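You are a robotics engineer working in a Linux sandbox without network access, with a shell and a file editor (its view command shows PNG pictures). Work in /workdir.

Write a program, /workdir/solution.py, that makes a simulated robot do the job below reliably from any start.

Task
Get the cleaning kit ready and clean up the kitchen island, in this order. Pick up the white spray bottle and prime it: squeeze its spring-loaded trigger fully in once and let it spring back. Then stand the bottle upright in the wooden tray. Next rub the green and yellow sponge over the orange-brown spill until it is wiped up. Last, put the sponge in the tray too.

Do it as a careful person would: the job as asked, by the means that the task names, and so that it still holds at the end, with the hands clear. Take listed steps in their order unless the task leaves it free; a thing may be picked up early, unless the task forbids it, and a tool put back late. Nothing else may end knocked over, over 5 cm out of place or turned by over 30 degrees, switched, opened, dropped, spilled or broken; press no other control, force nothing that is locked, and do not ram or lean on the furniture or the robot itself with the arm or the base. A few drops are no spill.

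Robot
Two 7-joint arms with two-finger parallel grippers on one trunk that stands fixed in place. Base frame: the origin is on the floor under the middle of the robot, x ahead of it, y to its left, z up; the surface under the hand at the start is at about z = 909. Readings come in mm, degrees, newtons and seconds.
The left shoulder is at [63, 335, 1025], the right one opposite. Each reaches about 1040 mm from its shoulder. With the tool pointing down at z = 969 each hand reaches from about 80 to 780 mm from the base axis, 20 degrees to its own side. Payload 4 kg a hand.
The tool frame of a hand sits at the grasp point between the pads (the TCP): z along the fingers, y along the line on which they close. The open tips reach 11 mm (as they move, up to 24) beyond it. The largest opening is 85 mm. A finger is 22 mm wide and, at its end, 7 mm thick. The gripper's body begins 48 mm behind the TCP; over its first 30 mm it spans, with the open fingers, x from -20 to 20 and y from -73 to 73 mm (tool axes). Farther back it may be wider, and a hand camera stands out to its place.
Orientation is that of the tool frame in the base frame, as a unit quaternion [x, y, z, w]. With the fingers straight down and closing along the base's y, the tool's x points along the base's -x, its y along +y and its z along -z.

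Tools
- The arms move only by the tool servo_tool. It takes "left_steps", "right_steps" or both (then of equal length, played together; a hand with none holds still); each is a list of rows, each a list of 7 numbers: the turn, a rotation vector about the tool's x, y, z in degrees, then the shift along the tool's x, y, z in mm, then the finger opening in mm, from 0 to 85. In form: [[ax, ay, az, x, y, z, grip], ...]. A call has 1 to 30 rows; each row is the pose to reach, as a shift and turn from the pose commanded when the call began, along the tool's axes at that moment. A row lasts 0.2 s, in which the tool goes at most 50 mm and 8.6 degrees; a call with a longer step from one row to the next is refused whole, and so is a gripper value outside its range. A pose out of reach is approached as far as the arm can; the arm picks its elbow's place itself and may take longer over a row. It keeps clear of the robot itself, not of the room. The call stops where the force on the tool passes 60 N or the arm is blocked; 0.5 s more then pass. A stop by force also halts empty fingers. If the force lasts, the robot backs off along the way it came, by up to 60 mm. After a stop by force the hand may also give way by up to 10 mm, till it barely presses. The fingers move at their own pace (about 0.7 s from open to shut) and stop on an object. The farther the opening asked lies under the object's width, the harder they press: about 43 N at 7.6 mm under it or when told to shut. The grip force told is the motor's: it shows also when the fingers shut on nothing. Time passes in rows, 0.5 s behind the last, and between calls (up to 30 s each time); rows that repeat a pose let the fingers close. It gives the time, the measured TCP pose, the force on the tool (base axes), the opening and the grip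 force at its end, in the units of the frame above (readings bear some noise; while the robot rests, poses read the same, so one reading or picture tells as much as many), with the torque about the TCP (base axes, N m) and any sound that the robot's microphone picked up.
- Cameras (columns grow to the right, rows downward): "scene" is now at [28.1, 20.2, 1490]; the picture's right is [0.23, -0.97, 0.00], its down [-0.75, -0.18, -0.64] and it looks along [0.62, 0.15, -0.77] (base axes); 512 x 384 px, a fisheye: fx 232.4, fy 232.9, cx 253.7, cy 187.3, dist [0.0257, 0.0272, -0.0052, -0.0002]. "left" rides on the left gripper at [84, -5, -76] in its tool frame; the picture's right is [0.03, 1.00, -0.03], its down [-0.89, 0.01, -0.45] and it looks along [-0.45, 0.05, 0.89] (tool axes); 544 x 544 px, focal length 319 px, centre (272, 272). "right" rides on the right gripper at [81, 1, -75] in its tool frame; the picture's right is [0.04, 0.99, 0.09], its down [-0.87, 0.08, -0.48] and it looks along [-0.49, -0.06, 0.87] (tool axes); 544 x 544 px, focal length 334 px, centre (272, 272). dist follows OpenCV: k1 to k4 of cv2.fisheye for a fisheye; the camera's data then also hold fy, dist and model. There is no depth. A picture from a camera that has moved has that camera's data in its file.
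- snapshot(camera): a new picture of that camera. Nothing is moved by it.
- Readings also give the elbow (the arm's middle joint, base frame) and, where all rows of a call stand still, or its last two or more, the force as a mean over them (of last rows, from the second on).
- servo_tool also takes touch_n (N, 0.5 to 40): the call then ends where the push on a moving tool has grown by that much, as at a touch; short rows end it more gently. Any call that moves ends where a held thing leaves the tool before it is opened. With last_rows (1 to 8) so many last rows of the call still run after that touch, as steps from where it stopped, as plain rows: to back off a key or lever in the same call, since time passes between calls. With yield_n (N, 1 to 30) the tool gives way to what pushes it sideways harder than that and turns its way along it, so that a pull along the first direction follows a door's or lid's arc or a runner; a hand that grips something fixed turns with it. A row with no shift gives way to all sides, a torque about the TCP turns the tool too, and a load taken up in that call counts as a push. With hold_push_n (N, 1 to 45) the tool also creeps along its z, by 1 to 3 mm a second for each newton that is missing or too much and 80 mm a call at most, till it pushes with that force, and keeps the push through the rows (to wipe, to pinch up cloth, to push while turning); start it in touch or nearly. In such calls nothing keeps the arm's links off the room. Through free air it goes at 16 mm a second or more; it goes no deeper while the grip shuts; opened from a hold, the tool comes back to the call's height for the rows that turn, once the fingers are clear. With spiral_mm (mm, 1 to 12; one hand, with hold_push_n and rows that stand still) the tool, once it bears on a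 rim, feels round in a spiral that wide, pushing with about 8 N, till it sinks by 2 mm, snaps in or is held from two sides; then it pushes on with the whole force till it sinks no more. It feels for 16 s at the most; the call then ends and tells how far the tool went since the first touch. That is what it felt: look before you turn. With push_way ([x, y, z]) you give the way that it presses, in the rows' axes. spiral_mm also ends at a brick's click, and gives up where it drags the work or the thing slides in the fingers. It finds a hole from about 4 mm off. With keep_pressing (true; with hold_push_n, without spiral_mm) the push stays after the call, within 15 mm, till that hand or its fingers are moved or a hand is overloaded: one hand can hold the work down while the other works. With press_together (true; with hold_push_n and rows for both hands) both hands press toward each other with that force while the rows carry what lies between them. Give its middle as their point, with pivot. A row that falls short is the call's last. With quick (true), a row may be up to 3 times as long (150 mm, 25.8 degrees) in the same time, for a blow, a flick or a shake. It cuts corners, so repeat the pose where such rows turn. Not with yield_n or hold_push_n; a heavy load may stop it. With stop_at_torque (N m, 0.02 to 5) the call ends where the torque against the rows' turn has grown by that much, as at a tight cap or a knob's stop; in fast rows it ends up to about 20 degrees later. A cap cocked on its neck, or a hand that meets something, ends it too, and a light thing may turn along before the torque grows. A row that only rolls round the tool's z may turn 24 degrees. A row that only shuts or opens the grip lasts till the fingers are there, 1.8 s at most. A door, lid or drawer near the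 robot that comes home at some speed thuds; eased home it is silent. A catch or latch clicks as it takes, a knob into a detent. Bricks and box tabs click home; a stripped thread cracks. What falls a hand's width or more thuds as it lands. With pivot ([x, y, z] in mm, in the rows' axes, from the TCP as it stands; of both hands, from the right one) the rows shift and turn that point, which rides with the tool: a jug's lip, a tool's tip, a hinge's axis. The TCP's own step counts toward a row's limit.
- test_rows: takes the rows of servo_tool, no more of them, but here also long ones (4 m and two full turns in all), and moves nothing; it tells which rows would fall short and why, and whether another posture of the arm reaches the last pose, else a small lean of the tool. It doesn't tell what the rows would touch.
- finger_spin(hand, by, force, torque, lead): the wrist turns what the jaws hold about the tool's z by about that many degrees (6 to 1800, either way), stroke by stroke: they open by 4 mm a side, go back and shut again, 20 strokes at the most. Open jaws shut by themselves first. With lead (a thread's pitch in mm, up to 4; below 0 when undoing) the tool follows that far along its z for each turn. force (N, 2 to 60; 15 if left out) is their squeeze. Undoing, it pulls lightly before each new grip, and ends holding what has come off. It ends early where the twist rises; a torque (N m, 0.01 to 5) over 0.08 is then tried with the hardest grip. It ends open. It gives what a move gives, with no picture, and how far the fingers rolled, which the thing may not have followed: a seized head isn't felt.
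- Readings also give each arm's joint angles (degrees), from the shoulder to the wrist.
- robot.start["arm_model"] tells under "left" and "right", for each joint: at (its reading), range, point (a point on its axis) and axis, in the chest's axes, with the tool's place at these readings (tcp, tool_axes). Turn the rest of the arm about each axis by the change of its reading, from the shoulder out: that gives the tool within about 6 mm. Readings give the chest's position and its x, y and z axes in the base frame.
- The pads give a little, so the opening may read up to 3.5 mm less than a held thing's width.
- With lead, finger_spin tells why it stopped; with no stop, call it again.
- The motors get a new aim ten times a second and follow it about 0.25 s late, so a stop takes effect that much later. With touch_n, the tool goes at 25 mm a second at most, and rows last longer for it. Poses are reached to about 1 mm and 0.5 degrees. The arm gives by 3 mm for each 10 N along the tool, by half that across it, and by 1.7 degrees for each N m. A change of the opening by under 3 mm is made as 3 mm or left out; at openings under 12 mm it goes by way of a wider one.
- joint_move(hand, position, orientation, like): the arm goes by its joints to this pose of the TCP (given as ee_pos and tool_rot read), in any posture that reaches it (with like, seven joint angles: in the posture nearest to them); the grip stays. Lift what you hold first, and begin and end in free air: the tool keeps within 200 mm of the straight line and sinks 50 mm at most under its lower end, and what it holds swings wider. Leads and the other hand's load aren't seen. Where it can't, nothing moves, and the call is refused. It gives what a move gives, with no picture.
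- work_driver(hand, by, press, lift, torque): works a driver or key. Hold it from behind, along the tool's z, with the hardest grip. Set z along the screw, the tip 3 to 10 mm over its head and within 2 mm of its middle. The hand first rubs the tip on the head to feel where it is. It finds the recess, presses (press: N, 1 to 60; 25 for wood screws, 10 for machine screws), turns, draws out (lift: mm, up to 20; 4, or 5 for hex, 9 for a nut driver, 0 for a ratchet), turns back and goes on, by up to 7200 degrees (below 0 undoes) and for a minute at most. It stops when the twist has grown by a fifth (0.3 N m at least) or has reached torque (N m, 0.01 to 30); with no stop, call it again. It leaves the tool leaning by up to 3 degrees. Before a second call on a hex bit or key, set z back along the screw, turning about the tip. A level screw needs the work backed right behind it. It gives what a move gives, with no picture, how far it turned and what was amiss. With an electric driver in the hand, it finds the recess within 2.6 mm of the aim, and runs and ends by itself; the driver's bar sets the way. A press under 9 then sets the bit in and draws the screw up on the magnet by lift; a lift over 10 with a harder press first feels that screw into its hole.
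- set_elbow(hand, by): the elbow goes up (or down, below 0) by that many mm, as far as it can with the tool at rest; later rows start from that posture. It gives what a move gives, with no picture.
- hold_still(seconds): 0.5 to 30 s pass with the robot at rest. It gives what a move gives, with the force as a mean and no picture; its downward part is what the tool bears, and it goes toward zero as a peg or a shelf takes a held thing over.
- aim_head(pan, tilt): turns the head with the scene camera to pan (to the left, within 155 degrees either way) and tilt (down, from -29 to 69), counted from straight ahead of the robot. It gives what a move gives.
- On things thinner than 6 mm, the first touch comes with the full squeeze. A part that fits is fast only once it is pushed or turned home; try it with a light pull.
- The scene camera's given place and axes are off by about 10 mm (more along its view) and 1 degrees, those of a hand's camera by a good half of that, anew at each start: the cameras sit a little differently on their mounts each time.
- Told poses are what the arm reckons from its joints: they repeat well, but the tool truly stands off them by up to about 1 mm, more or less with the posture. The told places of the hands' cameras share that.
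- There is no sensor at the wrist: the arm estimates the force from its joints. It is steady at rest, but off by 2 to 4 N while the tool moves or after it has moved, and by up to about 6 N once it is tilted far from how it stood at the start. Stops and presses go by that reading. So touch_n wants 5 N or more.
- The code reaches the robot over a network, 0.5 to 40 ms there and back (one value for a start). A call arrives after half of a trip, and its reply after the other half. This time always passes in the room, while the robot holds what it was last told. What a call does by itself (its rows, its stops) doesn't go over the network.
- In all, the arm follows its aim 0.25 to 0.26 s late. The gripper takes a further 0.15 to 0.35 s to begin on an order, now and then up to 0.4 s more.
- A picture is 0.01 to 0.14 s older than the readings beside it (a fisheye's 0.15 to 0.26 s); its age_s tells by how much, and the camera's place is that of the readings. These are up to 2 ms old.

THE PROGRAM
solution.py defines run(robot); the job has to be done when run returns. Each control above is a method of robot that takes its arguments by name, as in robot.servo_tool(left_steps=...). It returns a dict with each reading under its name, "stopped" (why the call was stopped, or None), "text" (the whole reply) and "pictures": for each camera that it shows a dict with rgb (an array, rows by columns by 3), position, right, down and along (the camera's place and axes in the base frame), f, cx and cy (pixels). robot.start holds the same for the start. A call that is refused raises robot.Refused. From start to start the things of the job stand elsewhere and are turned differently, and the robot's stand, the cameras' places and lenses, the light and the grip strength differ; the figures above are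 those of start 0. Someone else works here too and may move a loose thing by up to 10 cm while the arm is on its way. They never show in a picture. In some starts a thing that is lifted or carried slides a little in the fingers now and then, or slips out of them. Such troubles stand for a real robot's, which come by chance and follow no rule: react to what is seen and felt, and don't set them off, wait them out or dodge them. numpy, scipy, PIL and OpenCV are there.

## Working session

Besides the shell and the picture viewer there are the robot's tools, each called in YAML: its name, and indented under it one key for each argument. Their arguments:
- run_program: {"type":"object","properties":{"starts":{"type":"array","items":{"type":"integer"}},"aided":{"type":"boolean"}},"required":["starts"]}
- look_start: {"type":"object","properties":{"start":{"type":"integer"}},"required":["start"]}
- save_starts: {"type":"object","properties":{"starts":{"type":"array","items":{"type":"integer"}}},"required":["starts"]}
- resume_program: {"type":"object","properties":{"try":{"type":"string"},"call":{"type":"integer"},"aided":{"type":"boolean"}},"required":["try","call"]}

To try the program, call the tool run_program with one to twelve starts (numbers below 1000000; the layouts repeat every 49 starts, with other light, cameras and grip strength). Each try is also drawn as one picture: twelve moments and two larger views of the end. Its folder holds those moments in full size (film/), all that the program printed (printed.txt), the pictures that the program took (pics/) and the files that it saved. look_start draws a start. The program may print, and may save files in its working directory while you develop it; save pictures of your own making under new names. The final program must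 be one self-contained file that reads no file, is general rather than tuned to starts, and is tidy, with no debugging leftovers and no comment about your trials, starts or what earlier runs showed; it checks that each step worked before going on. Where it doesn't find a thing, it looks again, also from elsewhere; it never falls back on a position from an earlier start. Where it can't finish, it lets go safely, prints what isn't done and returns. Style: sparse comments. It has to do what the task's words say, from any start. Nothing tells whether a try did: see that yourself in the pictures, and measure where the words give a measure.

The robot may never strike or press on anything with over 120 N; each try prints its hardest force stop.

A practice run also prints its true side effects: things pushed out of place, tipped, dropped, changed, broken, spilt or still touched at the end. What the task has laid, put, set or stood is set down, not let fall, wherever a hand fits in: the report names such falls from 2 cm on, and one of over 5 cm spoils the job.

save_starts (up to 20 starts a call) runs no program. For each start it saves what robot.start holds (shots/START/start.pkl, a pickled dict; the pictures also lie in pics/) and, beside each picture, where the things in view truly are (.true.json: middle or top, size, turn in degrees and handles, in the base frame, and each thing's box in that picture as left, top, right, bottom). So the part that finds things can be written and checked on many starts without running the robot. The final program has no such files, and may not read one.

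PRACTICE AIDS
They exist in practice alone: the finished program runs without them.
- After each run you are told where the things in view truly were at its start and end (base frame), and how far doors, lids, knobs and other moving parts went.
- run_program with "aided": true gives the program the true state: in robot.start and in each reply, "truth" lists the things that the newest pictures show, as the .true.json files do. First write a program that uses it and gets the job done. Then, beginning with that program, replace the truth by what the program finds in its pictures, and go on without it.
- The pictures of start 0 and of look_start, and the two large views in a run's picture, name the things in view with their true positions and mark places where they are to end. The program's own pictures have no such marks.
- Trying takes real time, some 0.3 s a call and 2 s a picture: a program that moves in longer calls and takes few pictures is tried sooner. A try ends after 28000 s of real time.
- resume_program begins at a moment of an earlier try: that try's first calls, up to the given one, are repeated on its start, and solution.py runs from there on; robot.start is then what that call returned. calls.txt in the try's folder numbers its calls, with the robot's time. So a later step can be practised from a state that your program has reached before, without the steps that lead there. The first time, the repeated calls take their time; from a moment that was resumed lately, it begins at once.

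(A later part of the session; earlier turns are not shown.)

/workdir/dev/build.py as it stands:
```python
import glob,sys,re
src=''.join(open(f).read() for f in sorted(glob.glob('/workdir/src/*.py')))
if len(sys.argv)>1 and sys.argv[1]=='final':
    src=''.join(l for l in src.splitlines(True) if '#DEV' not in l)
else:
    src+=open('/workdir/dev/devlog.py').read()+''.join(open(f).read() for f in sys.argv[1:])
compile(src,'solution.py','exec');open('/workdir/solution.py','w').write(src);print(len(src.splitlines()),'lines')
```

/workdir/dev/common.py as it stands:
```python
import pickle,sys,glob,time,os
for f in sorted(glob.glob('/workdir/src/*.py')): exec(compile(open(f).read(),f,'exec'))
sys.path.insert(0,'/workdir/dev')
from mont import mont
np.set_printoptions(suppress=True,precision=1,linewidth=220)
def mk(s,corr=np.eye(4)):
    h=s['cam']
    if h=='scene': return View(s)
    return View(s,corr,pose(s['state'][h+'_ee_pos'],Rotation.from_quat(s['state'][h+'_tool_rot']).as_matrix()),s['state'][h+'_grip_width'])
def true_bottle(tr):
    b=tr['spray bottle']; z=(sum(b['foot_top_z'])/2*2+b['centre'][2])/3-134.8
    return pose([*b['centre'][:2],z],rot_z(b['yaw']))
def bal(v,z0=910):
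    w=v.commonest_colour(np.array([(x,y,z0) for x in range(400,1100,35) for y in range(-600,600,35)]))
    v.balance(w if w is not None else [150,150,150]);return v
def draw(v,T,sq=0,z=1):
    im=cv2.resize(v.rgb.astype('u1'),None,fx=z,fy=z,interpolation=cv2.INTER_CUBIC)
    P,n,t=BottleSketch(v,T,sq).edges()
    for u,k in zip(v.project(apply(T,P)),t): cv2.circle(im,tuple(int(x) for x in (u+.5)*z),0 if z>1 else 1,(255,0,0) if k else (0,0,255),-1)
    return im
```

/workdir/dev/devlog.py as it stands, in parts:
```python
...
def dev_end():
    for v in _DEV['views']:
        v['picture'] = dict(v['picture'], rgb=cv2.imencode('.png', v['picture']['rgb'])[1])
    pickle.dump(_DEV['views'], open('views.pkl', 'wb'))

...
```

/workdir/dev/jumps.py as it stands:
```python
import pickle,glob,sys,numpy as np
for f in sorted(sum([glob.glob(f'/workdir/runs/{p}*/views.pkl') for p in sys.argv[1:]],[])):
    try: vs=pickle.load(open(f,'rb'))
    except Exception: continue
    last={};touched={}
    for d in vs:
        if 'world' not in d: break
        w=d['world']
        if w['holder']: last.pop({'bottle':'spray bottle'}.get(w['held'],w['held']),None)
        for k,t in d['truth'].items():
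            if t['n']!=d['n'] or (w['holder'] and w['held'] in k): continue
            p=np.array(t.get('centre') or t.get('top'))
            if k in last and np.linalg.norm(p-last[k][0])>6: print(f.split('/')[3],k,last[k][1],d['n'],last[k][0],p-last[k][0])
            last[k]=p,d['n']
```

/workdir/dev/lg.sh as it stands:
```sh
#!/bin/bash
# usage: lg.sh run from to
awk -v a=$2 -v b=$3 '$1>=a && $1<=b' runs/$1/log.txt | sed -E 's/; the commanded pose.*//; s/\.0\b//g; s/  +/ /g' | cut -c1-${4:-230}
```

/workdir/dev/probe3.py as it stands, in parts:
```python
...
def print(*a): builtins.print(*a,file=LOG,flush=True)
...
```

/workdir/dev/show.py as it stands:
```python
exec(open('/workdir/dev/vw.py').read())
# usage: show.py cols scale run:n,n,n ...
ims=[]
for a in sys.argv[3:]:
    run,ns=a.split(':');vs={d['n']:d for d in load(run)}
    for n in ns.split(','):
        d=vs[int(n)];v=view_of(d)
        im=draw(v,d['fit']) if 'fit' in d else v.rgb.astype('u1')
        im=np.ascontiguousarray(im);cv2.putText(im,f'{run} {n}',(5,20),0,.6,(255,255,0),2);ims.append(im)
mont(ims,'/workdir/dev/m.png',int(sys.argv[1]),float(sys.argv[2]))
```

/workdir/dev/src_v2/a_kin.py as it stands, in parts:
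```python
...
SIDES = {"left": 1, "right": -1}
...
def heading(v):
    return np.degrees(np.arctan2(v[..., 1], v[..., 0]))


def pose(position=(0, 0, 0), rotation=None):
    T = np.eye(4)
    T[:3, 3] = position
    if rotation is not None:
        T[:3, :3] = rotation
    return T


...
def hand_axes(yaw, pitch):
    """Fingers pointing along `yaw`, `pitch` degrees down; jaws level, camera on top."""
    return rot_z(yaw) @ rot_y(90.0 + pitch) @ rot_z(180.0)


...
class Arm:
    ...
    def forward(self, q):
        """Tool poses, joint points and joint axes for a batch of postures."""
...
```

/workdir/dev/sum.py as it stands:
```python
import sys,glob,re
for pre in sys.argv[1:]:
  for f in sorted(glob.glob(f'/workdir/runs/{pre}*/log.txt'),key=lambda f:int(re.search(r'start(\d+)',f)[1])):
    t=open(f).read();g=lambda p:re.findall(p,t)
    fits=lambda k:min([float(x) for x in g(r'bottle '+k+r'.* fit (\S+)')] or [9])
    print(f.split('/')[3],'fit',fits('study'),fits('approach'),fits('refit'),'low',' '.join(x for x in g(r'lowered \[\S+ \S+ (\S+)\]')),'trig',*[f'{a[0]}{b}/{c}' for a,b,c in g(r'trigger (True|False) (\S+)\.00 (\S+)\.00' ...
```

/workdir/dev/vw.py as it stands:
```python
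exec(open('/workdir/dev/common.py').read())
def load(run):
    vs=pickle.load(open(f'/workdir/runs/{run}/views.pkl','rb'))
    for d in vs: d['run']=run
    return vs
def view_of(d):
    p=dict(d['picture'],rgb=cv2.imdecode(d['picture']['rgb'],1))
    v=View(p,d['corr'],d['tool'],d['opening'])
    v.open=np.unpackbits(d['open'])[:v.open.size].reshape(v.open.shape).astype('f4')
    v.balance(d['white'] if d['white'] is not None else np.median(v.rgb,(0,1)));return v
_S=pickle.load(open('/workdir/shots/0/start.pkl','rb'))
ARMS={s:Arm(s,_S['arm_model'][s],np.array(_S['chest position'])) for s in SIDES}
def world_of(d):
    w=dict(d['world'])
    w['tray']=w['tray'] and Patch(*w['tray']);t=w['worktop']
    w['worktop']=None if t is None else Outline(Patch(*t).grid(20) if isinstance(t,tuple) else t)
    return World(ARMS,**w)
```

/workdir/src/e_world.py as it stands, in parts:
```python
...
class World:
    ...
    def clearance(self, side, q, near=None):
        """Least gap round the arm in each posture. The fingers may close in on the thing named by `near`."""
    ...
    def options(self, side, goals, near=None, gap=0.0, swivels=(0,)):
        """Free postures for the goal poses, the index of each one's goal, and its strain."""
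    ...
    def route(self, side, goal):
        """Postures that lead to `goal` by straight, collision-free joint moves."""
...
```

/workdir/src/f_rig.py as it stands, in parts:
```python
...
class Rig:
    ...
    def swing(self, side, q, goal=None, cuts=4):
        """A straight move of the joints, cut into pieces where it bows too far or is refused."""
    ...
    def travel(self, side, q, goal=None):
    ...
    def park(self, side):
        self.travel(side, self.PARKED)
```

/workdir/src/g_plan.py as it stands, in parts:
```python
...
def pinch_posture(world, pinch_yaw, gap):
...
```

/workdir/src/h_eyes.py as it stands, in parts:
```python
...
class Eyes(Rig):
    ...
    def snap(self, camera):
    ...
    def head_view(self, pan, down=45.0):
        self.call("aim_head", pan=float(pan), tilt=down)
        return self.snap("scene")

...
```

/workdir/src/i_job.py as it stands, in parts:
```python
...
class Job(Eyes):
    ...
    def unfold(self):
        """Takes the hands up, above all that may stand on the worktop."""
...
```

run_program:
  starts: [20,21,22,24,29,30,31,32,33,34,35,36]
  aided: true

```text
start 20: the program ran to its end; ended at 229 s after 105 calls; force stops 0; side effects: none; picture: runs/013_start20/film.png
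truly, at the start (base frame, mm): spray bottle middle [710.0, 131.0, 1052.0], turned 179.0 degrees; serving tray top [564.0, 641.0, 926.0], turned 91.0 degrees; sponge middle [605.0, -66.0, 933.0]
truly, at the end (base frame, mm): spray bottle middle [590.0, 744.0, 1061.0], turned 154.0 degrees; spray bottle trigger middle [623.0, 728.0, 1152.0], turned to -0.0 degrees (shut 0.0, open 20.0); serving tray top [564.0, 641.0, 926.0], turned 91.0 degrees; sponge middle [590.0, 578.0, 943.0]
truly, parts that move: far island unit drawer slides from 0 (shut) to 475 (open) mm: 0 at the start, 0 to 0 on the way, 0 at the end; middle island unit drawer slides from 0 (shut) to 475 (open) mm: 0 at the start, 0 to 0 on the way, 0 at the end; spray bottle trigger turns from 0 (shut) to 20 (open) degrees: -0 at the start, -0 to 20 on the way, -0 at the end; near island unit drawer slides from 0 (shut) to 475 (open) mm: 0 at the start, 0 to 0 on the way, 0 at the end
All done.

start 21: the program ran to its end; ended at 233 s after 107 calls; force stops 0; side effects: none; picture: runs/013_start21/film.png
truly, at the start (base frame, mm): spray bottle middle [973.0, -6.0, 1042.0], turned 137.0 degrees; sponge middle [837.0, 135.0, 923.0]
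truly, at the end (base frame, mm): spray bottle middle [744.0, 691.0, 1050.0], turned -162.0 degrees; spray bottle trigger middle [779.0, 702.0, 1141.0], turned to -0.0 degrees (shut 0.0, open 20.0); serving tray top [689.0, 612.0, 916.0], turned 61.0 degrees; sponge middle [684.0, 535.0, 932.0]
truly, parts that move: spray bottle trigger turns from 0 (shut) to 20 (open) degrees: -0 at the start, -0 to 20 on the way, -0 at the end; middle island unit drawer slides from 0 (shut) to 475 (open) mm: 0 at the start, 0 to 0 on the way, 0 at the end; near island unit drawer slides from 0 (shut) to 475 (open) mm: 0 at the start, 0 to 0 on the way, 0 at the end; far island unit drawer slides from 0 (shut) to 475 (open) mm: 0 at the start, 0 to 0 on the way, 0 at the end
All done.

start 22: the program ran to its end; ended at 233 s after 108 calls; force stops 0; side effects: none; picture: runs/013_start22/film.png
truly, at the start (base frame, mm): spray bottle middle [743.0, 139.0, 1048.0], turned 33.0 degrees; spray bottle trigger middle [712.0, 119.0, 1138.0], turned to -0.0 degrees (shut 0.0, open 20.0); sponge middle [744.0, -133.0, 929.0]
truly, at the end (base frame, mm): spray bottle middle [673.0, 627.0, 1057.0], turned -31.0 degrees; serving tray top [736.0, 546.0, 922.0], turned -70.0 degrees; sponge middle [814.0, 441.0, 938.0]
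truly, parts that move: spray bottle trigger turns from 0 (shut) to 20 (open) degrees: -0 at the start, -0 to 20 on the way, -0 at the end; far island unit drawer slides from 0 (shut) to 475 (open) mm: 0 at the start, 0 to 0 on the way, 0 at the end; middle island unit drawer slides from 0 (shut) to 475 (open) mm: 0 at the start, 0 to 0 on the way, 0 at the end; near island unit drawer slides from 0 (shut) to 475 (open) mm: 0 at the start, 0 to 0 on the way, 0 at the end
All done.

start 24: the program ran to its end; ended at 261 s after 123 calls; force stops 0; side effects: none; picture: runs/013_start24/film.png
truly, at the start (base frame, mm): spray bottle middle [854.0, 183.0, 1041.0], turned 101.0 degrees; serving tray top [603.0, 339.0, 915.0], turned -82.0 degrees; sponge middle [599.0, -102.0, 922.0]; wooden tray middle [603.0, 339.0, 931.0], turned -82.0 degrees
truly, at the end (base frame, mm): spray bottle middle [572.0, 442.0, 1050.0], turned 136.0 degrees; serving tray top [603.0, 339.0, 915.0], turned -82.0 degrees; sponge middle [602.0, 230.0, 931.0]
truly, parts that move: far island unit drawer slides from 0 (shut) to 475 (open) mm: 0 at the start, 0 to 0 on the way, 0 at the end; middle island unit drawer slides from 0 (shut) to 475 (open) mm: 0 at the start, 0 to 0 on the way, 0 at the end; spray bottle trigger turns from 0 (shut) to 20 (open) degrees: -0 at the start, -0 to 20 on the way, -0 at the end; near island unit drawer slides from 0 (shut) to 475 (open) mm: 0 at the start, 0 to 0 on the way, 0 at the end
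All done.

start 29: the program ran to its end; ended at 475 s after 216 calls; force stops 0; side effects: none; picture: runs/013_start29/film.png
truly, at the start (base frame, mm): spray bottle middle [806.0, -326.0, 1040.0], turned 98.0 degrees; serving tray top [805.0, 396.0, 913.0], turned 50.0 degrees; sponge middle [658.0, -218.0, 921.0]
truly, at the end (base frame, mm): spray bottle middle [869.0, 463.0, 1048.0], turned -177.0 degrees; serving tray top [805.0, 396.0, 913.0], turned 50.0 degrees; sponge middle [745.0, 329.0, 930.0]
truly, parts that move: spray bottle trigger turns from 0 (shut) to 20 (open) degrees: -0 at the start, -0 to 20 on the way, -0 at the end; far island unit drawer slides from 0 (shut) to 475 (open) mm: 0 at the start, 0 to 0 on the way, 0 at the end
Setback: the bottle isn't where it seemed to be
Setback: the left hand fell short: stopped in row 4 (left hand): the held thing left the tool; the commanded pose is now the measured one
All done.

start 30: the program ran to its end; ended at 263 s after 125 calls; force stops 0; side effects: none; picture: runs/013_start30/film.png
truly, at the start (base frame, mm): spray bottle middle [701.0, 68.0, 1050.0], turned -82.0 degrees; spray bottle trigger middle [696.0, 104.0, 1140.0], turned to -0.0 degrees (shut 0.0, open 20.0); serving tray top [556.0, 549.0, 923.0], turned 108.0 degrees; sponge middle [524.0, 238.0, 931.0]; wooden tray middle [556.0, 549.0, 939.0], turned 108.0 degrees
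truly, at the end (base frame, mm): spray bottle middle [506.0, 654.0, 1058.0], turned -16.0 degrees; serving tray top [556.0, 549.0, 923.0], turned 108.0 degrees; sponge middle [610.0, 456.0, 940.0]
truly, parts that move: spray bottle trigger turns from 0 (shut) to 20 (open) degrees: -0 at the start, -0 to 20 on the way, -0 at the end; far island unit drawer slides from 0 (shut) to 475 (open) mm: 0 at the start, 0 to 0 on the way, 0 at the end; middle island unit drawer slides from 0 (shut) to 475 (open) mm: 0 at the start, 0 to 0 on the way, 0 at the end; near island unit drawer slides from 0 (shut) to 475 (open) mm: 0 at the start, 0 to 0 on the way, 0 at the end
All done.

start 31: the program ran to its end; ended at 200 s after 101 calls; force stops 0; side effects: none; picture: runs/013_start31/film.png
truly, at the start (base frame, mm): spray bottle middle [901.0, 8.0, 1042.0], turned 20.0 degrees; spray bottle trigger middle [867.0, -5.0, 1133.0], turned to -0.0 degrees (shut 0.0, open 20.0); serving tray top [519.0, 384.0, 916.0], turned 176.0 degrees; sponge middle [720.0, -199.0, 924.0]; wooden tray middle [519.0, 384.0, 933.0], turned 176.0 degrees
truly, at the end (base frame, mm): spray bottle middle [616.0, 354.0, 1051.0], turned 47.0 degrees; spray bottle trigger middle [591.0, 327.0, 1142.0], turned to -0.0 degrees (shut 0.0, open 20.0); serving tray top [519.0, 384.0, 916.0], turned 176.0 degrees; sponge middle [456.0, 407.0, 933.0]
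truly, parts that move: spray bottle trigger turns from 0 (shut) to 20 (open) degrees: -0 at the start, -0 to 20 on the way, -0 at the end; middle island unit drawer slides from 0 (shut) to 475 (open) mm: 0 at the start, 0 to 0 on the way, 0 at the end
All done.

start 32: the program ran to its end; ended at 245 s after 117 calls; force stops 0; side effects: none; picture: runs/013_start32/film.png
truly, at the start (base frame, mm): spray bottle middle [551.0, -209.0, 1039.0], turned 108.0 degrees; spray bottle trigger middle [563.0, -244.0, 1130.0], turned to -0.0 degrees (shut 0.0, open 20.0); serving tray top [813.0, 295.0, 914.0], turned 57.0 degrees; sponge middle [467.0, -11.0, 921.0]
truly, at the end (base frame, mm): spray bottle middle [866.0, 402.0, 1049.0], turned 165.0 degrees; spray bottle trigger middle [902.0, 392.0, 1140.0], turned to -0.0 degrees (shut 0.0, open 20.0); serving tray top [813.0, 295.0, 914.0], turned 57.0 degrees; sponge middle [782.0, 278.0, 931.0]
truly, parts that move: spray bottle trigger turns from 0 (shut) to 20 (open) degrees: -0 at the start, -0 to 20 on the way, -0 at the end; middle island unit drawer slides from 0 (shut) to 475 (open) mm: 0 at the start, 0 to 0 on the way, 0 at the end; far island unit drawer slides from 0 (shut) to 475 (open) mm: 0 at the start, 0 to 0 on the way, 0 at the end; near island unit drawer slides from 0 (shut) to 475 (open) mm: 0 at the start, 0 to 0 on the way, 0 at the end
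All done.

start 33: the program ran to its end; ended at 222 s after 105 calls; force stops 0; side effects: none; picture: runs/013_start33/film.png
truly, at the start (base frame, mm): spray bottle middle [605.0, 14.0, 1036.0], turned 45.0 degrees; spray bottle trigger middle [579.0, -12.0, 1127.0], turned to -0.0 degrees (shut 0.0, open 20.0); serving tray top [555.0, 437.0, 910.0], turned -126.0 degrees; sponge middle [447.0, -218.0, 918.0]; wooden tray middle [555.0, 437.0, 926.0], turned -126.0 degrees
truly, at the end (base frame, mm): spray bottle middle [560.0, 342.0, 1045.0], turned 59.0 degrees; spray bottle trigger middle [541.0, 310.0, 1135.0], turned to -0.0 degrees (shut 0.0, open 20.0); serving tray top [555.0, 437.0, 910.0], turned -126.0 degrees; sponge middle [593.0, 523.0, 926.0]
truly, parts that move: spray bottle trigger turns from 0 (shut) to 20 (open) degrees: -0 at the start, -0 to 20 on the way, -0 at the end; middle island unit drawer slides from 0 (shut) to 475 (open) mm: 0 at the start, 0 to 0 on the way, 0 at the end; near island unit drawer slides from 0 (shut) to 475 (open) mm: 0 at the start, 0 to 0 on the way, 0 at the end; far island unit drawer slides from 0 (shut) to 475 (open) mm: 0 at the start, 0 to 0 on the way, 0 at the end
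All done.

start 34: the program ran to its end; ended at 206 s after 108 calls; force stops 0; side effects: none; picture: runs/013_start34/film.png
truly, at the start (base frame, mm): spray bottle middle [802.0, -93.0, 1046.0], turned 5.0 degrees; spray bottle trigger middle [766.0, -96.0, 1136.0], turned to -0.0 degrees (shut 0.0, open 20.0); serving tray top [666.0, 221.0, 921.0], turned -143.0 degrees; sponge middle [431.0, -153.0, 927.0]; wooden tray middle [666.0, 221.0, 938.0], turned -143.0 degrees
truly, at the end (base frame, mm): spray bottle middle [732.0, 219.0, 1056.0], turned 29.0 degrees; spray bottle trigger middle [700.0, 202.0, 1146.0], turned to -0.0 degrees (shut 0.0, open 20.0); serving tray top [666.0, 221.0, 921.0], turned -143.0 degrees; sponge middle [541.0, 191.0, 937.0]
truly, parts that move: spray bottle trigger turns from 0 (shut) to 20 (open) degrees: -0 at the start, -0 to 20 on the way, -0 at the end; middle island unit drawer slides from 0 (shut) to 475 (open) mm: 0 at the start, 0 to 0 on the way, 0 at the end; near island unit drawer slides from 0 (shut) to 475 (open) mm: 0 at the start, 0 to 0 on the way, 0 at the end; far island unit drawer slides from 0 (shut) to 475 (open) mm: 0 at the start, 0 to 0 on the way, 0 at the end
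Setback: joint_move was refused: it found no way there; nothing moved
All done.

start 35: the program ran to its end; ended at 104 s after 73 calls; force stops 0; side effects: sponge was laid on the spill, not wiped over it; picture: runs/013_start35/film.png
truly, at the start (base frame, mm): spray bottle middle [592.0, -51.0, 1051.0], turned 29.0 degrees; spray bottle trigger middle [560.0, -69.0, 1142.0], turned to -0.0 degrees (shut 0.0, open 20.0); serving tray top [785.0, 275.0, 926.0], turned 136.0 degrees; sponge middle [430.0, -51.0, 933.0]
truly, at the end (base frame, mm): spray bottle middle [592.0, -51.0, 1051.0], turned 29.0 degrees; spray bottle trigger middle [560.0, -69.0, 1142.0], turned to -0.0 degrees (shut 0.0, open 20.0); sponge middle [430.0, -51.0, 933.0]; wooden tray middle [785.0, 275.0, 942.0], turned 136.0 degrees
truly, parts that move: spray bottle trigger turns from 0 (shut) to 20 (open) degrees: -0 at the start, -0 to -0 on the way, -0 at the end
Setback: no free way for the left arm
Setback: no free way for the left arm
Setback: no free way for the left arm
Setback: no free way for the left arm
Setback: no free way for the left arm
Setback: no free way for the left arm
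Setback: no free way for the left arm
Setback: no free way for the left arm
Setback: no free way for the left arm
Setback: no free way for the left arm
Setback: no free way for the left arm
Setback: no free way for the left arm
Setback: no free way for the left arm
Setback: no free way for the left arm
Setback: no free way for the left arm
Not done: priming the bottle, standing the bottle in the tray, wiping up the spill, putting the sponge in the tray.

start 36: the program ran to its end; ended at 280 s after 130 calls; force stops 0; side effects: none; picture: runs/013_start36/film.png
truly, at the start (base frame, mm): spray bottle middle [916.0, 167.0, 1045.0], turned -79.0 degrees; sponge middle [404.0, -16.0, 926.0]
truly, at the end (base frame, mm): spray bottle middle [708.0, 606.0, 1054.0], turned -179.0 degrees; spray bottle trigger middle [745.0, 606.0, 1144.0], turned to -0.0 degrees (shut 0.0, open 20.0); serving tray top [614.0, 563.0, 919.0], turned -180.0 degrees; sponge middle [528.0, 599.0, 935.0]
truly, parts that move: middle island unit drawer slides from 0 (shut) to 475 (open) mm: 0 at the start, 0 to 0 on the way, 0 at the end; spray bottle trigger turns from 0 (shut) to 20 (open) degrees: -0 at the start, -0 to 20 on the way, -0 at the end; near island unit drawer slides from 0 (shut) to 475 (open) mm: 0 at the start, 0 to 0 on the way, 0 at the end; far island unit drawer slides from 0 (shut) to 475 (open) mm: 0 at the start, 0 to 0 on the way, 0 at the end
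All done.
```

```bash
cd /workdir && cat > dev/tr.sh <<'E'
#!/bin/bash
# usage: tr.sh run before after [max troubles]
for n in $(grep TROUBLE runs/$1/log.txt | awk '{print $1}' | head -${4:-2}); do dev/lg.sh $1 $((n-$2)) $((n+$3)) 150 | grep -vE "STEP recover" | sed -E 's/ F \[[^]]*\]//'; echo; done
E
chmod +x dev/tr.sh; dev/tr.sh 013_start35 3 0 1; dev/tr.sh 013_start34 2 5; dev/lg.sh 013_start29 0 216 130 | grep -vE " \. |approach|refit|tray watch"| cut -d' ' -f2,4-; python3 dev/sum.py 013; python3 dev/jumps.py 012 013 | grep -v trigger
```

```text
 27 67 . servo r [409.9 -162.9 1265.8] q [23, -25, 0, 108, -3, 41, 10] w 85.20 0.00 
 28 67 calibrated right [2.2 -0.4 25.9] [0.4 0.5 -0.4] 0.93
 29 67 plan left [-10 0 62] [1 0 -0.2] [73.2 49.4 -2.3 65.5 -106.5 -96 62.5]
 30 72 . joint r [197.6 -705 1293] q [-69, -10, 0, 80, 0, 74, 0] w 85.20 0.00 
 30 72 TROUBLE no free way for the left arm

 38 78 . servo r [777.5 -83.2 1052.7] q [18, 36, -4, 101, -12, -36, 11] w 56.80 40.30 
 39 81 . joint l [505.7 850.3 1407.3] q [-42, 9, 2, 74, 29, 21, -25] w 85.10 0.20 
 40 83 . joint l [571.1 828.5 1420.1] q [-37, 12, 4, 73, 33, 12, -28] w 85.10 0.10 
 40 83 TROUBLE joint_move was refused: it found no way there; nothing moved
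 41 83 load true-assumed [1.9 0.4 -1.9] yaw -0.35 tilt 0 
 41 83 truth [('spray bottle', [787, -81, 1124], 15, 0), ('sponge', [431, -153, 927], None, None)]
 42 84 . servo r [777.9 -83.6 1053.1] q [18, 36, -4, 101, -12, -36, 11] w 56.80 40.50 
 42 84 STEP handle_bottle
 43 89 . joint l [197.3 705.6 1293.5] q [-69, -10, 0, 80, 0, 74, 0] w 85.10 0.10 
 44 89 . servo r [777.9 -83.6 1053.1] q [18, 36, -4, 101, -12, -36, 11] w 56.80 40.70 
 45 90 . servo r [778.3 -85 1054.1] q [18, 36, -4, 101, -12, -35, 11] w 56.80 40.70 

0 STEP unfold
4 STEP study_tray
8 spot [801.3 -322.1 908.3] 0.80
8 survey B [801.3 -322.1 99.2] e [-4.7 3.9] S [657 -219 45] e [-1 -1] T [804 392 48] e [-1 -4] [430 275] spill [414.6 -309.4] 
15 calibrated left [-9.1 1.3 -10.1] [0.2 -0.6 0.2] 0.92
16 tray B [801.3 -322.1 99.2] e [-4.7 3.9] S [657 -219 45] e [-1 -1] T [801.1 398.8 49.9] e [-3.9 2.8] [400.6 264.6] spill [41
18 STEP take_bottle
20 bottle study [803.5 -324.3 904.5] 97.90 0.03 fit 0.89 err [-2.2 -0.8 -0.7 -0.1 0 0]
29 calibrated right [3.4 0.2 6.7] [-0.3 0.6 -0.4] 0.99
30 plan right [2.7 7.5 189] [-0.3 -0.9 -0.1] [15.5 24.4 -2.2 126.4 -34.2 -61.5 16.7]
39 STEP handle_bottle
42 STEP handle_bottle
47 load true-assumed [0 2.7 1.2] yaw 0.09 tilt 2 
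48 lowered [-0.3 0.5 -0.9]
51 STEP take_bottle
55 bottle study [625 -370.7 922.6] -39.82 86.78 fit 0.44 err [94.7 119 -1.7 -179.8 -4.2 0]
58 bottle study [608.4 -261 933.3] -58.74 89.95 fit 0.06 err [107.4 196.1 1.4 161.3 -1.1 0]
61 bottle study [625.2 -361.5 927.6] -39.13 86.83 fit 0.44 err [93.5 129.2 3.2 -179.1 -4.2 0]
61 TROUBLE the bottle isn't where it seemed to be
62 truth [('spray bottle', [615, -385, 932], 140, 91), ('sponge', [646, -213, 921], None, None)]
62 STEP recover
62 STEP take_bottle
65 spot [677.2 -324 904.8] 0.43
65 spot [701 -283.4 932.6] 0.89
65 survey B [701 -283.4 140.1] e [86 101.6] S [657 -219 45] e [11 -6] T [801.1 398.8 49.9] e [-3.9 2.8] [400.6 264.6] spill [
67 bottle study [697.7 -281.1 933.1] 140.64 91.15 fit 0.85 err [-0.9 -1.9 -1.7 0.6 0.2 0]
67 plan right [4 -6.9 189] [-0.5 0.9 -0.1] [-56.8 15 -68 106.5 -139.6 -50.6 21.9]
77 STEP handle_bottle
81 STEP handle_bottle
86 load true-assumed [-1.3 0.7 1.3] yaw 0.68 tilt 1 
87 lowered [-0.5 -0 -0.4]
90 STEP take_bottle
93 bottle study [677.6 54.8 905] -149.10 0.03 fit 0.83 err [-0.3 -2.9 -0.2 -0.1 0 0]
93 plan left [10 -0 80] [-1 0 -0.2] [60.5 42.7 -3.5 78.4 -102 -87.3 58.6]
246 handle_bottle
248 the left hand fell short: stopped in row 4 (left hand): the held thing left the tool
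248 true-assumed [-0.1 0.3 -79.5] yaw -11.22 tilt 1 SLID
248 [('spray bottle', [679, 56, 1040], -161, 1), ('sponge', [646, -213, 921], None, None)]
248 recover
251 [-0.6 -0.2 6.5]
256 take_bottle
274 study [678.7 53.5 904.7] -160.77 0.01 fit 0.89 err [0.1 -2.6 -0.5 0.2 0 0]
274 left [10 -0 80] [-1 0 -0.2] [58.8 33.5 -4.7 97.1 -93.7 -76.6 51.1]
298 handle_bottle
325 True 18.00 -1.00
327 handle_bottle
345 true-assumed [-7.2 3.4 -16] yaw 2.99 tilt 1 SLID
349 [0.5 0.8 15.8]
354 take_bottle
356 study [865.7 460.5 913.6] -178.07 0.03 fit 0.75 err [-0.7 -2.5 0.4 -1.1 0 0]
356 take_sponge
361 3063 1.00
364 B [865.7 460.5 -178.1] e [-3.3 -2.5] S [644.5 -213.9 30.7] e [-1.5 -0.9] T [801.1 398.8 49.9] e [-3.9 2.8] [400.6 2
364 right [-0 0 31.7] [0 0 -1] [11.2 42.5 0.3 40.1 -0.2 97.4 19.7]
380 handle_sponge
403 0 1.00
403 handle_sponge
408 true-assumed [3.1 0.8 -4.2] yaw -19.99 tilt None 
414 [-0.1 -0.1 0.8]
419 take_sponge
421 B [865.7 460.5 -178.1] e [-3.3 -2.5] S [411.5 -169.7 19.8] e [-0.5 0.3] T [801.1 398.8 49.9] e [-3.9 2.8] [400.6 26
421 left [-2.4 0 32.9] [0.2 0 -1] [62.1 42.1 0 42 11.9 94 -80.9]
440 handle_sponge
447 true-assumed [2.3 -1.3 -4.1] yaw -4.91 tilt None 
453 [0.6 0 -0.7]
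460 take_sponge
463 B [865.7 460.5 -178.1] e [-3.3 -2.5] S [743.2 328.4 4.6] e [-1.8 -0.6] T [801.1 398.8 49.9] e [-3.9 2.8] [400.6 264
463 finish
467 study [866.2 460.2 913.2] -178.08 0.04 fit 0.76 err [-0.2 -2.8 0 -1.1 0 0]
475 True True True True True
013_start20 fit 0.88 0.77 0.83 low 9.1 0.8 trig T22/1 stain 3051:1.00 0:1.00 cal 0.94 0.99 T 0 PRED 0 
013_start21 fit 0.66 0.65 0.86 low 2.1 0.3 trig T21/0 stain 3128:1.00 0:1.00 cal 0.85 0.98 T 0 PRED 0 
013_start22 fit 0.78 0.69 0.81 low 14.0 2.1 trig T22/1 stain 2998:1.00 0:1.00 cal 0.98 0.99 T 0 PRED 0 SLID
013_start24 fit 0.89 0.66 0.84 low -0.1 -1.3 1.6 trig T20/1 stain 3020:1.00 0:1.00 cal 0.84 0.99 T 0 PRED 0 
013_start29 fit 0.06 0.66 0.84 low -0.9 -0.4 6.5 15.8 0.8 -0.7 trig T18/-1 stain 3063:1.00 0:1.00 cal 0.92 0.99 T 2 PRED 0 SLID
013_start30 fit 0.75 0.55 0.83 low 0.8 2.8 0.8 trig T21/1 stain 2945:1.00 0:1.00 cal 0.90 0.86 T 0 PRED 0 
013_start31 fit 0.83 0.79 0.87 low -2.1 -0.2 trig T21/0 stain 2952:1.00 0:1.00 cal 0.95 0.98 T 0 PRED 0 
013_start32 fit 0.72 0.6 0.81 low -0.6 4.0 trig T20/0 stain 3168:1.00 0:1.00 cal 0.94 0.88 T 0 PRED 0 SLID
013_start33 fit 0.78 0.71 0.84 low 5.1 1.3 trig T19/0 stain 3022:1.00 0:1.00 cal 0.79 0.97 T 0 PRED 0 
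013_start34 fit 0.82 0.78 0.76 low 11.8 3.0 trig T19/0 stain 2912:1.00 0:1.00 cal 0.95 1.00 T 1 PRED 0 
013_start35 fit 0.8 9 9 low  trig stain cal 0.91 0.93 T 15 PRED 0 
013_start36 fit 0.75 0.71 0.82 low 1.0 1.4 -1.3 trig T21/0 stain 2974:1.00 0:1.00 cal 0.92 0.99 T 0 PRED 0 
013_start29 sponge 47 55 [ 658. -218.  921.] [-12.   5.   0.]
```

```bash
cd /workdir && dev/lg.sh 013_start29 36 54 150; python3 - <<'E'
exec(open('/workdir/dev/vw.py').read())
print([(d['n'],d['cam']) for d in load('013_start29') if 35<d['n']<63])
E
python3 dev/show.py 3 0.6 013_start29:41,45,47,55; grep -B3 -A1 "fit 0.55" runs/013_start30/log.txt | cut -c1-150
```

```text
 36 74 . servo r [796.7 -323.9 1090.7] q [9, 36, 1, 106, -25, -51, 13] w 56.00 0.00 F [-4.2 0.1 0.9] 
 37 74 bottle approach [804.5 -325.6 904.6] 98.98 0.09 fit 0.81 err [-1 -2 -0.6 1 0.1 0]
 38 74 . servo r [796 -324 1093.8] q [9, 35, 1, 106, -25, -50, 14] w 56.00 0.00 F [-4.9 -1.1 1] 
 39 76 . servo r [796 -323.5 1093.8] q [9, 35, 1, 106, -25, -50, 14] w 30.80 31.70 F [-5.2 -0.4 0.2] 
 39 76 STEP handle_bottle
 40 78 . servo r [796.9 -324.3 1171.8] q [11, 27, 3, 102, -30, -38, 21] w 32.80 32.40 F [-4.7 -1.1 -7.9] 
 41 82 . servo r [671.2 7.6 1174.3] q [38, 26, -5, 105, -47, -49, 35] w 32.80 32.10 F [-3.9 -0.8 -9.2] 
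 42 82 bottle refit [659.8 7.3 958.7] 117.38 5.10 fit 0.88 err [-3.2 -1.8 -0.1 -0.6 2.1 0]
 42 82 STEP handle_bottle
 43 84 . servo r [670.9 7.7 1204.1] q [39, 23, -4, 103, -51, -45, 40] w 32.80 31.30 F [-4.7 0.1 -8.7] 
 44 85 . servo r [672.8 7.6 1199.8] q [37, 25, -5, 106, -39, -52, 31] w 32.80 31.90 F [-5.6 0.2 -9.1] 
 45 85 bottle refit [688.5 7.7 983.9] 119.99 2.03 fit 0.91 err [0.1 -2.5 -1.3 -0 0 0]
 47 87 tray watch [0 0] 0.00
 47 87 load true-assumed [0 2.7 1.2] yaw 0.09 tilt 2 
 48 93 . servo r [671.5 7.8 1120.1] q [35, 33, -7, 111, -34, -61, 23] w 32.80 31.40 F [-4.2 0.4 -2.3] {'touch_n': 12} !! stopped in row 25 (right hand
 48 93 lowered [-0.3 0.5 -0.9]
 49 95 . servo r [671.5 8.1 1120.9] q [35, 33, -7, 111, -34, -61, 23] w 56.00 0.10 F [-6 -0.5 0.6] 
 50 98 . servo r [558.6 -16.4 1179.2] q [42, 16, -10, 124, -46, -62, 30] w 56.50 0.60 F [-7 -0.8 -7.8] 
 51 100 . servo r [559.1 -16.4 1177.1] q [42, 17, -10, 124, -46, -62, 30] w 84.80 0.10 F [-4.5 -1 -8.8] 
 51 100 STEP take_bottle
 52 105 . joint r [593 -545.8 1259.2] q [-19, 0, 6, 96, -17, 26, 11] w 85.20 0.20 F [-2.8 -0.4 1.7] 
 53 108 . joint r [197.4 -704.8 1293.3] q [-67, -10, 1, 80, 0, 74, 0] w 85.20 0.00 F [-2.5 0.8 2.1] 
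 54 115 . joint l [594.7 222 1131.1] q [-22, 27, -1, 97, -76, 78, 122] w 85.20 0.10 F [1.2 1.9 -1.1] 
[(37, 'right'), (42, 'right'), (45, 'right'), (47, 'scene'), (55, 'left'), (58, 'right'), (61, 'left'), (62, 'scene')]
 33    74   . joint l [686.0 186.2 1088.6] q [-14, 49, 1, 65, 104, -90, -63] w 85.20 0.00 F [2.6 0.2 -2.6]  
 34    74 bottle approach [701.4 65.0 914.6] -81.87 0.04 fit 0.73 err [0.0 -0.5 -0.6 0.1 0.0 0.0]
 35    76   . servo l [690.5 141.5 994.0] q [-10, 56, 0, 71, 102, -84, -52] w 85.20 0.10 F [2.0 0.6 -2.1]  
 36    76 bottle approach [702.0 64.9 914.7] -81.66 0.04 fit 0.55 err [0.6 -0.6 -0.5 0.3 0.0 0.0]
 37    78   . servo l [700.3 75.2 975.8] q [-4, 57, -1, 71, 98, -77, -52] w 85.20 0.10 F [0.8 0.9 -2.1]  Traceback (most recent call last):
  File "/workdir/dev/show.py", line 7, in <module>
    d=vs[int(n)];v=view_of(d)
      ~~^^^^^^^^
KeyError: 41
```

View /workdir/dev/m.png

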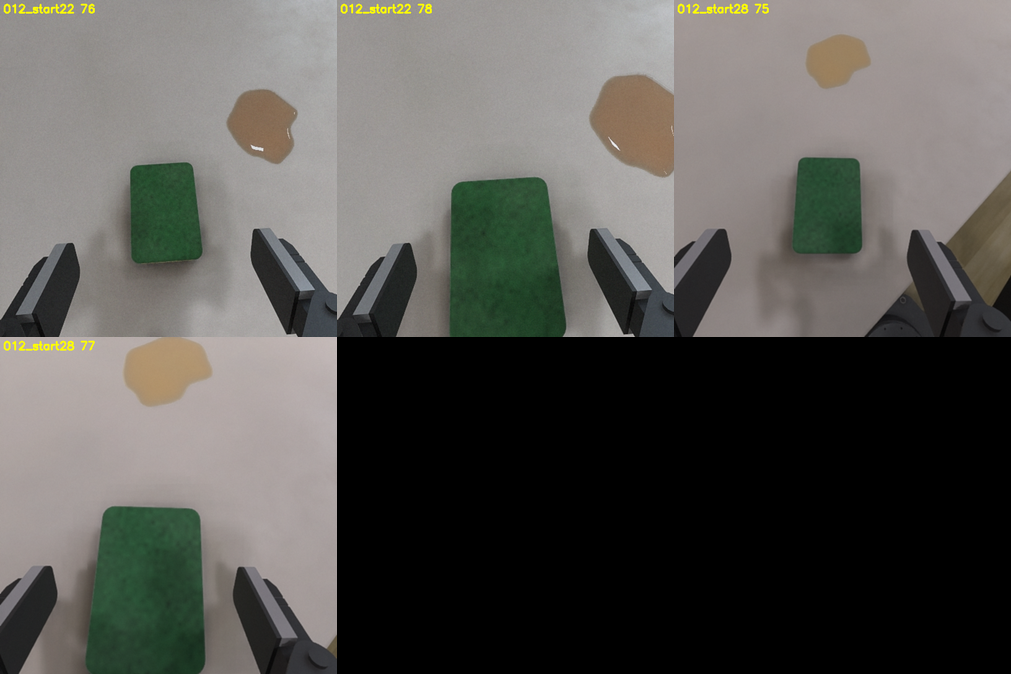

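```bash
cd /workdir && for r in 012_start22 013_start22 013_start20 013_start34 012_start28 013_start29 012_start18 013_start33; do echo $r $(grep -E "trigger (True|False)" -B14 runs/$r/log.txt | grep refit | tail -1 | sed -E 's/.*refit//') L$(grep -h "sponge B" runs/$r/log.txt | head -1| sed 's/.*level//') $(grep -A14 -E "trigger (True|False)" runs/$r/log.txt | grep -E "load true" | head -1 | sed -E 's/.*assumed//') $(grep -A14 -E "trigger (True|False)" runs/$r/log.txt | grep -oE "w 5[0-9.]* [0-9.]*" | tail -1); done; python3 dev/show.py 3 0.6 013_start29:45 013_start30:36 013_start35:28
```

```text
012_start22 [722.2 209.2 983.4] -43.52 0.96 fit 0.86 err [-2.4 -1.4 0.2 2.5 -0.0 0.0] L 912.36 [2.2 1.9 -6.7] yaw -1.72 tilt 1 SLID w 56.40 36.60
013_start22 [723.6 207.8 993.6] -44.17 0.98 fit 0.85 err [-1.8 -0.6 0.4 1.8 -0.0 0.0] L 912.36 [1.1 1.3 -12.9] yaw -0.95 tilt 2 SLID w 56.40 36.70
013_start20 [657.1 273.5 993.3] 131.14 2.04 fit 0.83 err [-0.7 -2.6 0.1 -3.9 2.0 0.0] L 917.87 [-2.0 4.0 -3.2] yaw 3.98 tilt 2 w 56.00 38.70
013_start34 [790.5 -77.1 989.5] 14.87 1.26 fit 0.76 err [-0.3 1.4 0.3 -0.1 1.3 0.0] L 911.40 [1.5 -0.2 -5.7] yaw -0.35 tilt 3 w 56.30 38.80
012_start28 [768.2 111.8 996.1] 119.88 1.11 fit 0.84 err [-1.1 -0.2 -0.1 -2.1 1.1 0.0] L 917.68 [-0.8 3.4 -8.1] yaw 0.88 tilt 1 SLID w 56.00 40.70
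013_start29 [727.4 46.9 981.6] 147.51 1.48 fit 0.85 err [0.4 -4.0 -0.6 -2.5 1.5 0.0] L 904.76 [-7.2 3.4 -16.0] yaw 2.99 tilt 1 SLID w 56.00 30.20
012_start18 [694.6 -59.3 991.6] -28.08 1.53 fit 0.88 err [-1.9 -1.0 2.3 2.9 1.5 0.0] L 909.76 [5.6 -0.9 -2.8] yaw -1.96 tilt 2 w 56.80 40.30
013_start33 [708.2 30.9 982.3] 30.22 2.56 fit 0.84 err [0.3 2.6 -0.1 0.2 2.6 0.0] L 902.64 [1.3 -1.5 -0.4] yaw -0.84 tilt 3 w 56.80 33.80
```

View /workdir/dev/m.png

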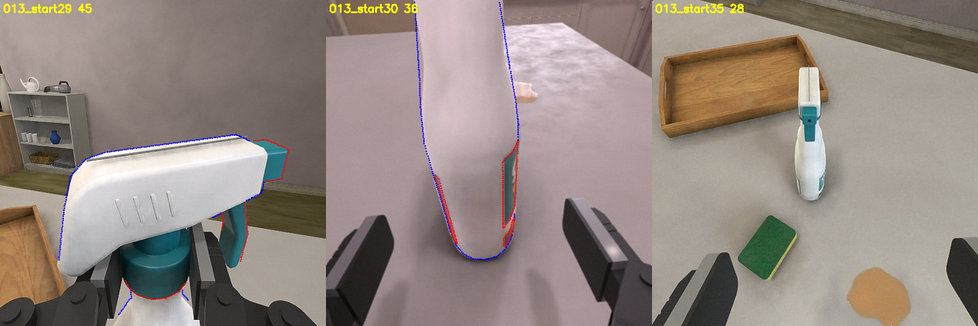

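```bash
cd /workdir && cat > dev/t7.py <<'E'
exec(open('/workdir/dev/vw.py').read())
d={d['n']:d for d in load('013_start34')}[41];w=world_of(d)
yaw=float(np.round(heading(w.grasp[:3, 2]) / 180) * 180 + 90 * SIDES[w.holder])
w.joints['left']=Rig.PARKED
q=pinch_posture(w,yaw,-7);print(w.route('left',q))
class R(Rig):
    def __init__(s): s.world=w
    def call(s,c,**a): print(np.array(a['like']),np.array(a['position']));w.joints['left']=np.array(a['like']);return dict(stopped=None)
R().travel('left',q)
d={d['n']:d for d in load('013_start35')}[31];w=world_of(d)
q=np.array([73.2,49.4,-2.3,65.5,-106.5,-96,62.5]);print(w.clearance('left',q),ARMS['left'].forward(q)[0][0,:3,3],w.bottle[:3,3])
for lean,fold in ((10, 0), (22, 0), (20, -15), (15, 20), (38, 0), (40, -25), (30, 35)):
    print(lean,fold,w.clearance('left',np.linspace(q,q-[0,lean,0,fold,0,0,0],12)))
E
python3 dev/t7.py; dev/lg.sh 013_start34 45 50 100
```

```text
[[-70.  -10.    0.   80.    0.   75.    0. ]
 [ -0.4  45.7   0.4  63.5  84.8 -76.3 -70. ]]
[-45.1   9.9   0.2  74.1  30.3  21.  -25. ] [ 501.3  853.2 1407.2]
[-22.8  27.8   0.3  68.8  57.5 -27.7 -47.5] [ 834.9  525.4 1405.6]
[ -0.4  45.7   0.4  63.5  84.8 -76.3 -70. ] [ 739.8   36.8 1215.1]
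[10.4] [ 488.  -110.9 1092.5] [595.2 -53.4 917.3]
10 0 [10.4  9.7  9.3  9.   8.9  9.1  9.5 10.1 10.9 12.  11.8 10.5]
22 0 [10.4  9.2  9.   9.8 11.7 10.5  9.   9.4 11.8  8.6  6.3  6.3]
20 -15 [10.4  9.3  8.9  9.5 10.9 11.8  9.6  8.9  9.9 10.5  7.5  5.9]
15 20 [10.4  9.5  9.   9.   9.5 10.4 12.  11.1  9.6  9.   9.2 10.4]
38 0 [10.4  8.9 10.5 10.1  9.3  9.9  6.   9.   3.6  4.9  1.   2.1]
40 -25 [10.4  8.9 10.9  9.6  9.9  7.7  6.2  5.6  2.8  3.2 -0.4  0.5]
30 35 [10.4  9.   9.5 12.   9.6  9.2 11.8  7.3  7.1  6.5  4.9  3.1]
 45 90 . servo r [778.3 -85 1054.1] q [18, 36, -4, 101, -12, -35, 11] w 56.80 40.70 F [1.5 1.6 -12.5
 46 94 . joint l [615.8 451.1 1225.2] q [-36, 18, -1, 71, -47, 75, 54] w 85.10 0.00 F [0.8 1 -1] 
 47 97 . joint l [741.7 35.8 1216.2] q [0, 45, 0, 63, -94, 75, 109] w 85.10 0.10 F [-1.4 3.7 0.5] 
 48 97 bottle refit [790.8 -81.4 989.3] 14.99 0.40 fit 0.86 err [-0.4 0.5 0.1 -0 0.4 0]
 49 100 . servo l [760.1 -30.8 1199.2] q [5, 50, -1, 57, -95, 69, 109] w 85.10 0.00 F [0.3 4.8 0.9] 
 50 100 bottle refit [790.2 -79.2 989.1] 13.48 0.74 fit 0.83 err [-0.5 0.5 -0.1 -1.5 0.7 0]
```

```bash
cd /workdir && cat > dev/exp_ref.py <<'E'


def run(robot):
    job = Rig.__new__(Rig)
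    import pickle
    S = robot.start
    print([k for k in S if k in ('arm_model', 'pictures')], S['left_joint angles'])
    arm = Arm('left', S['arm_model']['left'], np.array(S['chest position']))
    def go(q, like=True):
        T = arm.forward(np.array(q, float))[0][0]
        a = dict(like=list(map(float, q))) if like else {}
        try:
            r = robot.joint_move(hand='left', position=T[:3, 3].tolist(), orientation=Rotation.from_matrix(T[:3, :3]).as_quat().tolist(), **a)
            print('ok ', q, like, np.round(r['left_joint angles'])); return True
        except robot.Refused as e:
            print('REF', q, like, T[:3, 3].round(), e); return False
    home = [-37, 12, 4, 73, 33, 12, -28]
    for q, like in (([-22.8, 27.8, 0.3, 68.8, 57.5, -27.7, -47.5], True), ([-22.8, 27.8, 0.3, 68.8, 57.5, -27.7, -47.5], False),
                    ([-37, 12, 4, 73, 33, -20, -28], True), ([-37, 12, 4, 73, 0, -20, 0], True), ([-22.8, 27.8, 0.3, 68.8, 57.5, 27.7, -47.5], True),
                    ([-22.8, 27.8, 0.3, 68.8, 57.5, -45, -47.5], True), ([-22.8, 27.8, 0.3, 68.8, 30, -27.7, -27.5], True), ([-22.8, 27.8, 0.3, 85, 57.5, -27.7, -47.5], True)):
        if go(q, like): go(home)
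E
python3 dev/build.py dev/exp_ref.py
```

```text
2051 lines
```

resume_program:
  try: "013_start34"
  call: 40

```text
start 34: the program ran to its end; ended at 101 s after 12 calls; force stops 0; side effects: spray cleaner is still touched; sponge was laid on the spill, not wiped over it; picture: runs/014_start34/film.png
truly, at the start (base frame, mm): spray bottle middle [802.0, -93.0, 1046.0], turned 5.0 degrees; spray bottle trigger middle [766.0, -96.0, 1136.0], turned to -0.0 degrees (shut 0.0, open 20.0); serving tray top [666.0, 221.0, 921.0], turned -143.0 degrees; sponge middle [431.0, -153.0, 927.0]; wooden tray middle [666.0, 221.0, 938.0], turned -143.0 degrees
truly, at the end (base frame, mm): spray bottle middle [787.0, -81.0, 1124.0], turned 15.0 degrees; spray bottle trigger middle [751.0, -91.0, 1214.0], turned to -0.0 degrees (shut 0.0, open 20.0); serving tray top [666.0, 221.0, 921.0], turned -143.0 degrees; sponge middle [431.0, -153.0, 927.0]; middle island unit drawer middle [649.0, -37.0, 789.0], slid to 0.0 (shut 0.0, open 475.0); wooden tray middle [666.0, 221.0, 938.0], turned -143.0 degrees
truly, parts that move: spray bottle trigger turns from 0 (shut) to 20 (open) degrees: -0 at the start, -0 to -0 on the way, -0 at the end; middle island unit drawer slides from 0 (shut) to 475 (open) mm: 0 at the start, 0 to 0 on the way, 0 at the end; near island unit drawer slides from 0 (shut) to 475 (open) mm: 0 at the start, 0 to 0 on the way, 0 at the end
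['pictures', 'arm_model'] [-38.1, 13.0, 3.7, 72.9, 32.8, 13.1, -27.5]
REF [-22.8, 27.8, 0.3, 68.8, 57.5, -27.7, -47.5] True [ 835.  526. 1406.] it found no way there; nothing moved
REF [-22.8, 27.8, 0.3, 68.8, 57.5, -27.7, -47.5] False [ 835.  526. 1406.] it found no way there; nothing moved
ok  [-37, 12, 4, 73, 33, -20, -28] True [-38.  12.   3.  73.  34. -20. -28.]
ok  [-37, 12, 4, 73, 33, 12, -28] True [-35.  12.   7.  74.  32.  11. -28.]
ok  [-37, 12, 4, 73, 0, -20, 0] True [-36.  12.   6.  73.   0. -20.  -1.]
ok  [-37, 12, 4, 73, 33, 12, -28] True [-35.  12.   7.  73.  29.  11. -25.]
ok  [-22.8, 27.8, 0.3, 68.8, 57.5, 27.7, -47.5] True [-23.  28.   0.  68.  57.  28. -47.]
ok  [-37, 12, 4, 73, 33, 12, -28] True [-38.  12.   2.  73.  35.  12. -30.]
REF [-22.8, 27.8, 0.3, 68.8, 57.5, -45, -47.5] True [ 814.  448. 1452.] it found no way there; nothing moved
REF [-22.8, 27.8, 0.3, 68.8, 30, -27.7, -27.5] True [ 821.  573. 1453.] it found no way there; nothing moved
ok  [-22.8, 27.8, 0.3, 85, 57.5, -27.7, -47.5] True [-23.  28.   0.  85.  58. -28. -48.]
ok  [-37, 12, 4, 73, 33, 12, -28] True [-37.  12.   5.  73.  32.  12. -27.]
```

```bash
cd /workdir && ls runs/014_start34/film | head -20; python3 -c "
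import cv2,glob
f=sorted(glob.glob('runs/014_start34/film/*'))
im=cv2.imread('runs/014_start34/film.png');print(im.shape)
h=im.shape[0];c=im[int(h*.55):];cv2.imwrite('dev/m.png',cv2.resize(c,None,fx=1100/c.shape[1],fy=1100/c.shape[1],interpolation=cv2.INTER_AREA))"
```

```text
00_0s.png
01_10s.png
02_28s.png
03_34s.png
04_39s.png
05_54s.png
06_60s.png
07_74s.png
08_81s.png
09_87s.png
10_101s.png
11_101s.png
(1000, 1280, 3)
```

View /workdir/dev/m.png

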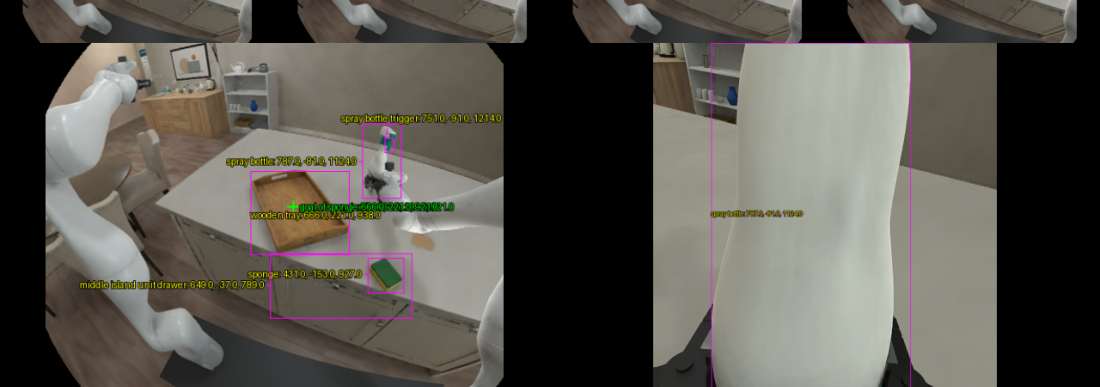

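```bash
cd /workdir && cat > dev/exp_up.py <<'E'


def run(robot):
    job = Job(robot)
    job.unfold()
    for s in SIDES: job.park(s)
    job.head_view(job.ahead, 0.0)
    job.head_view(job.ahead + 30, 0.0)
    for s in SIDES:
        T = pose([330, 480 * SIDES[s], 1350], hand_axes(-25.0 * SIDES[s], -45.0))
        q, _, strain = job.world.options(s, [T], swivels=(0, 25))
        if len(q):
            job.travel(s, q[strain.argmin()], T)
        else:
            job.swing(s, np.array([20, -35, 0, 110, 0, -30, 0.0]))
        job.snap(s)
    dev_end()
E
python3 dev/build.py dev/exp_up.py
```

```text
2047 lines
```

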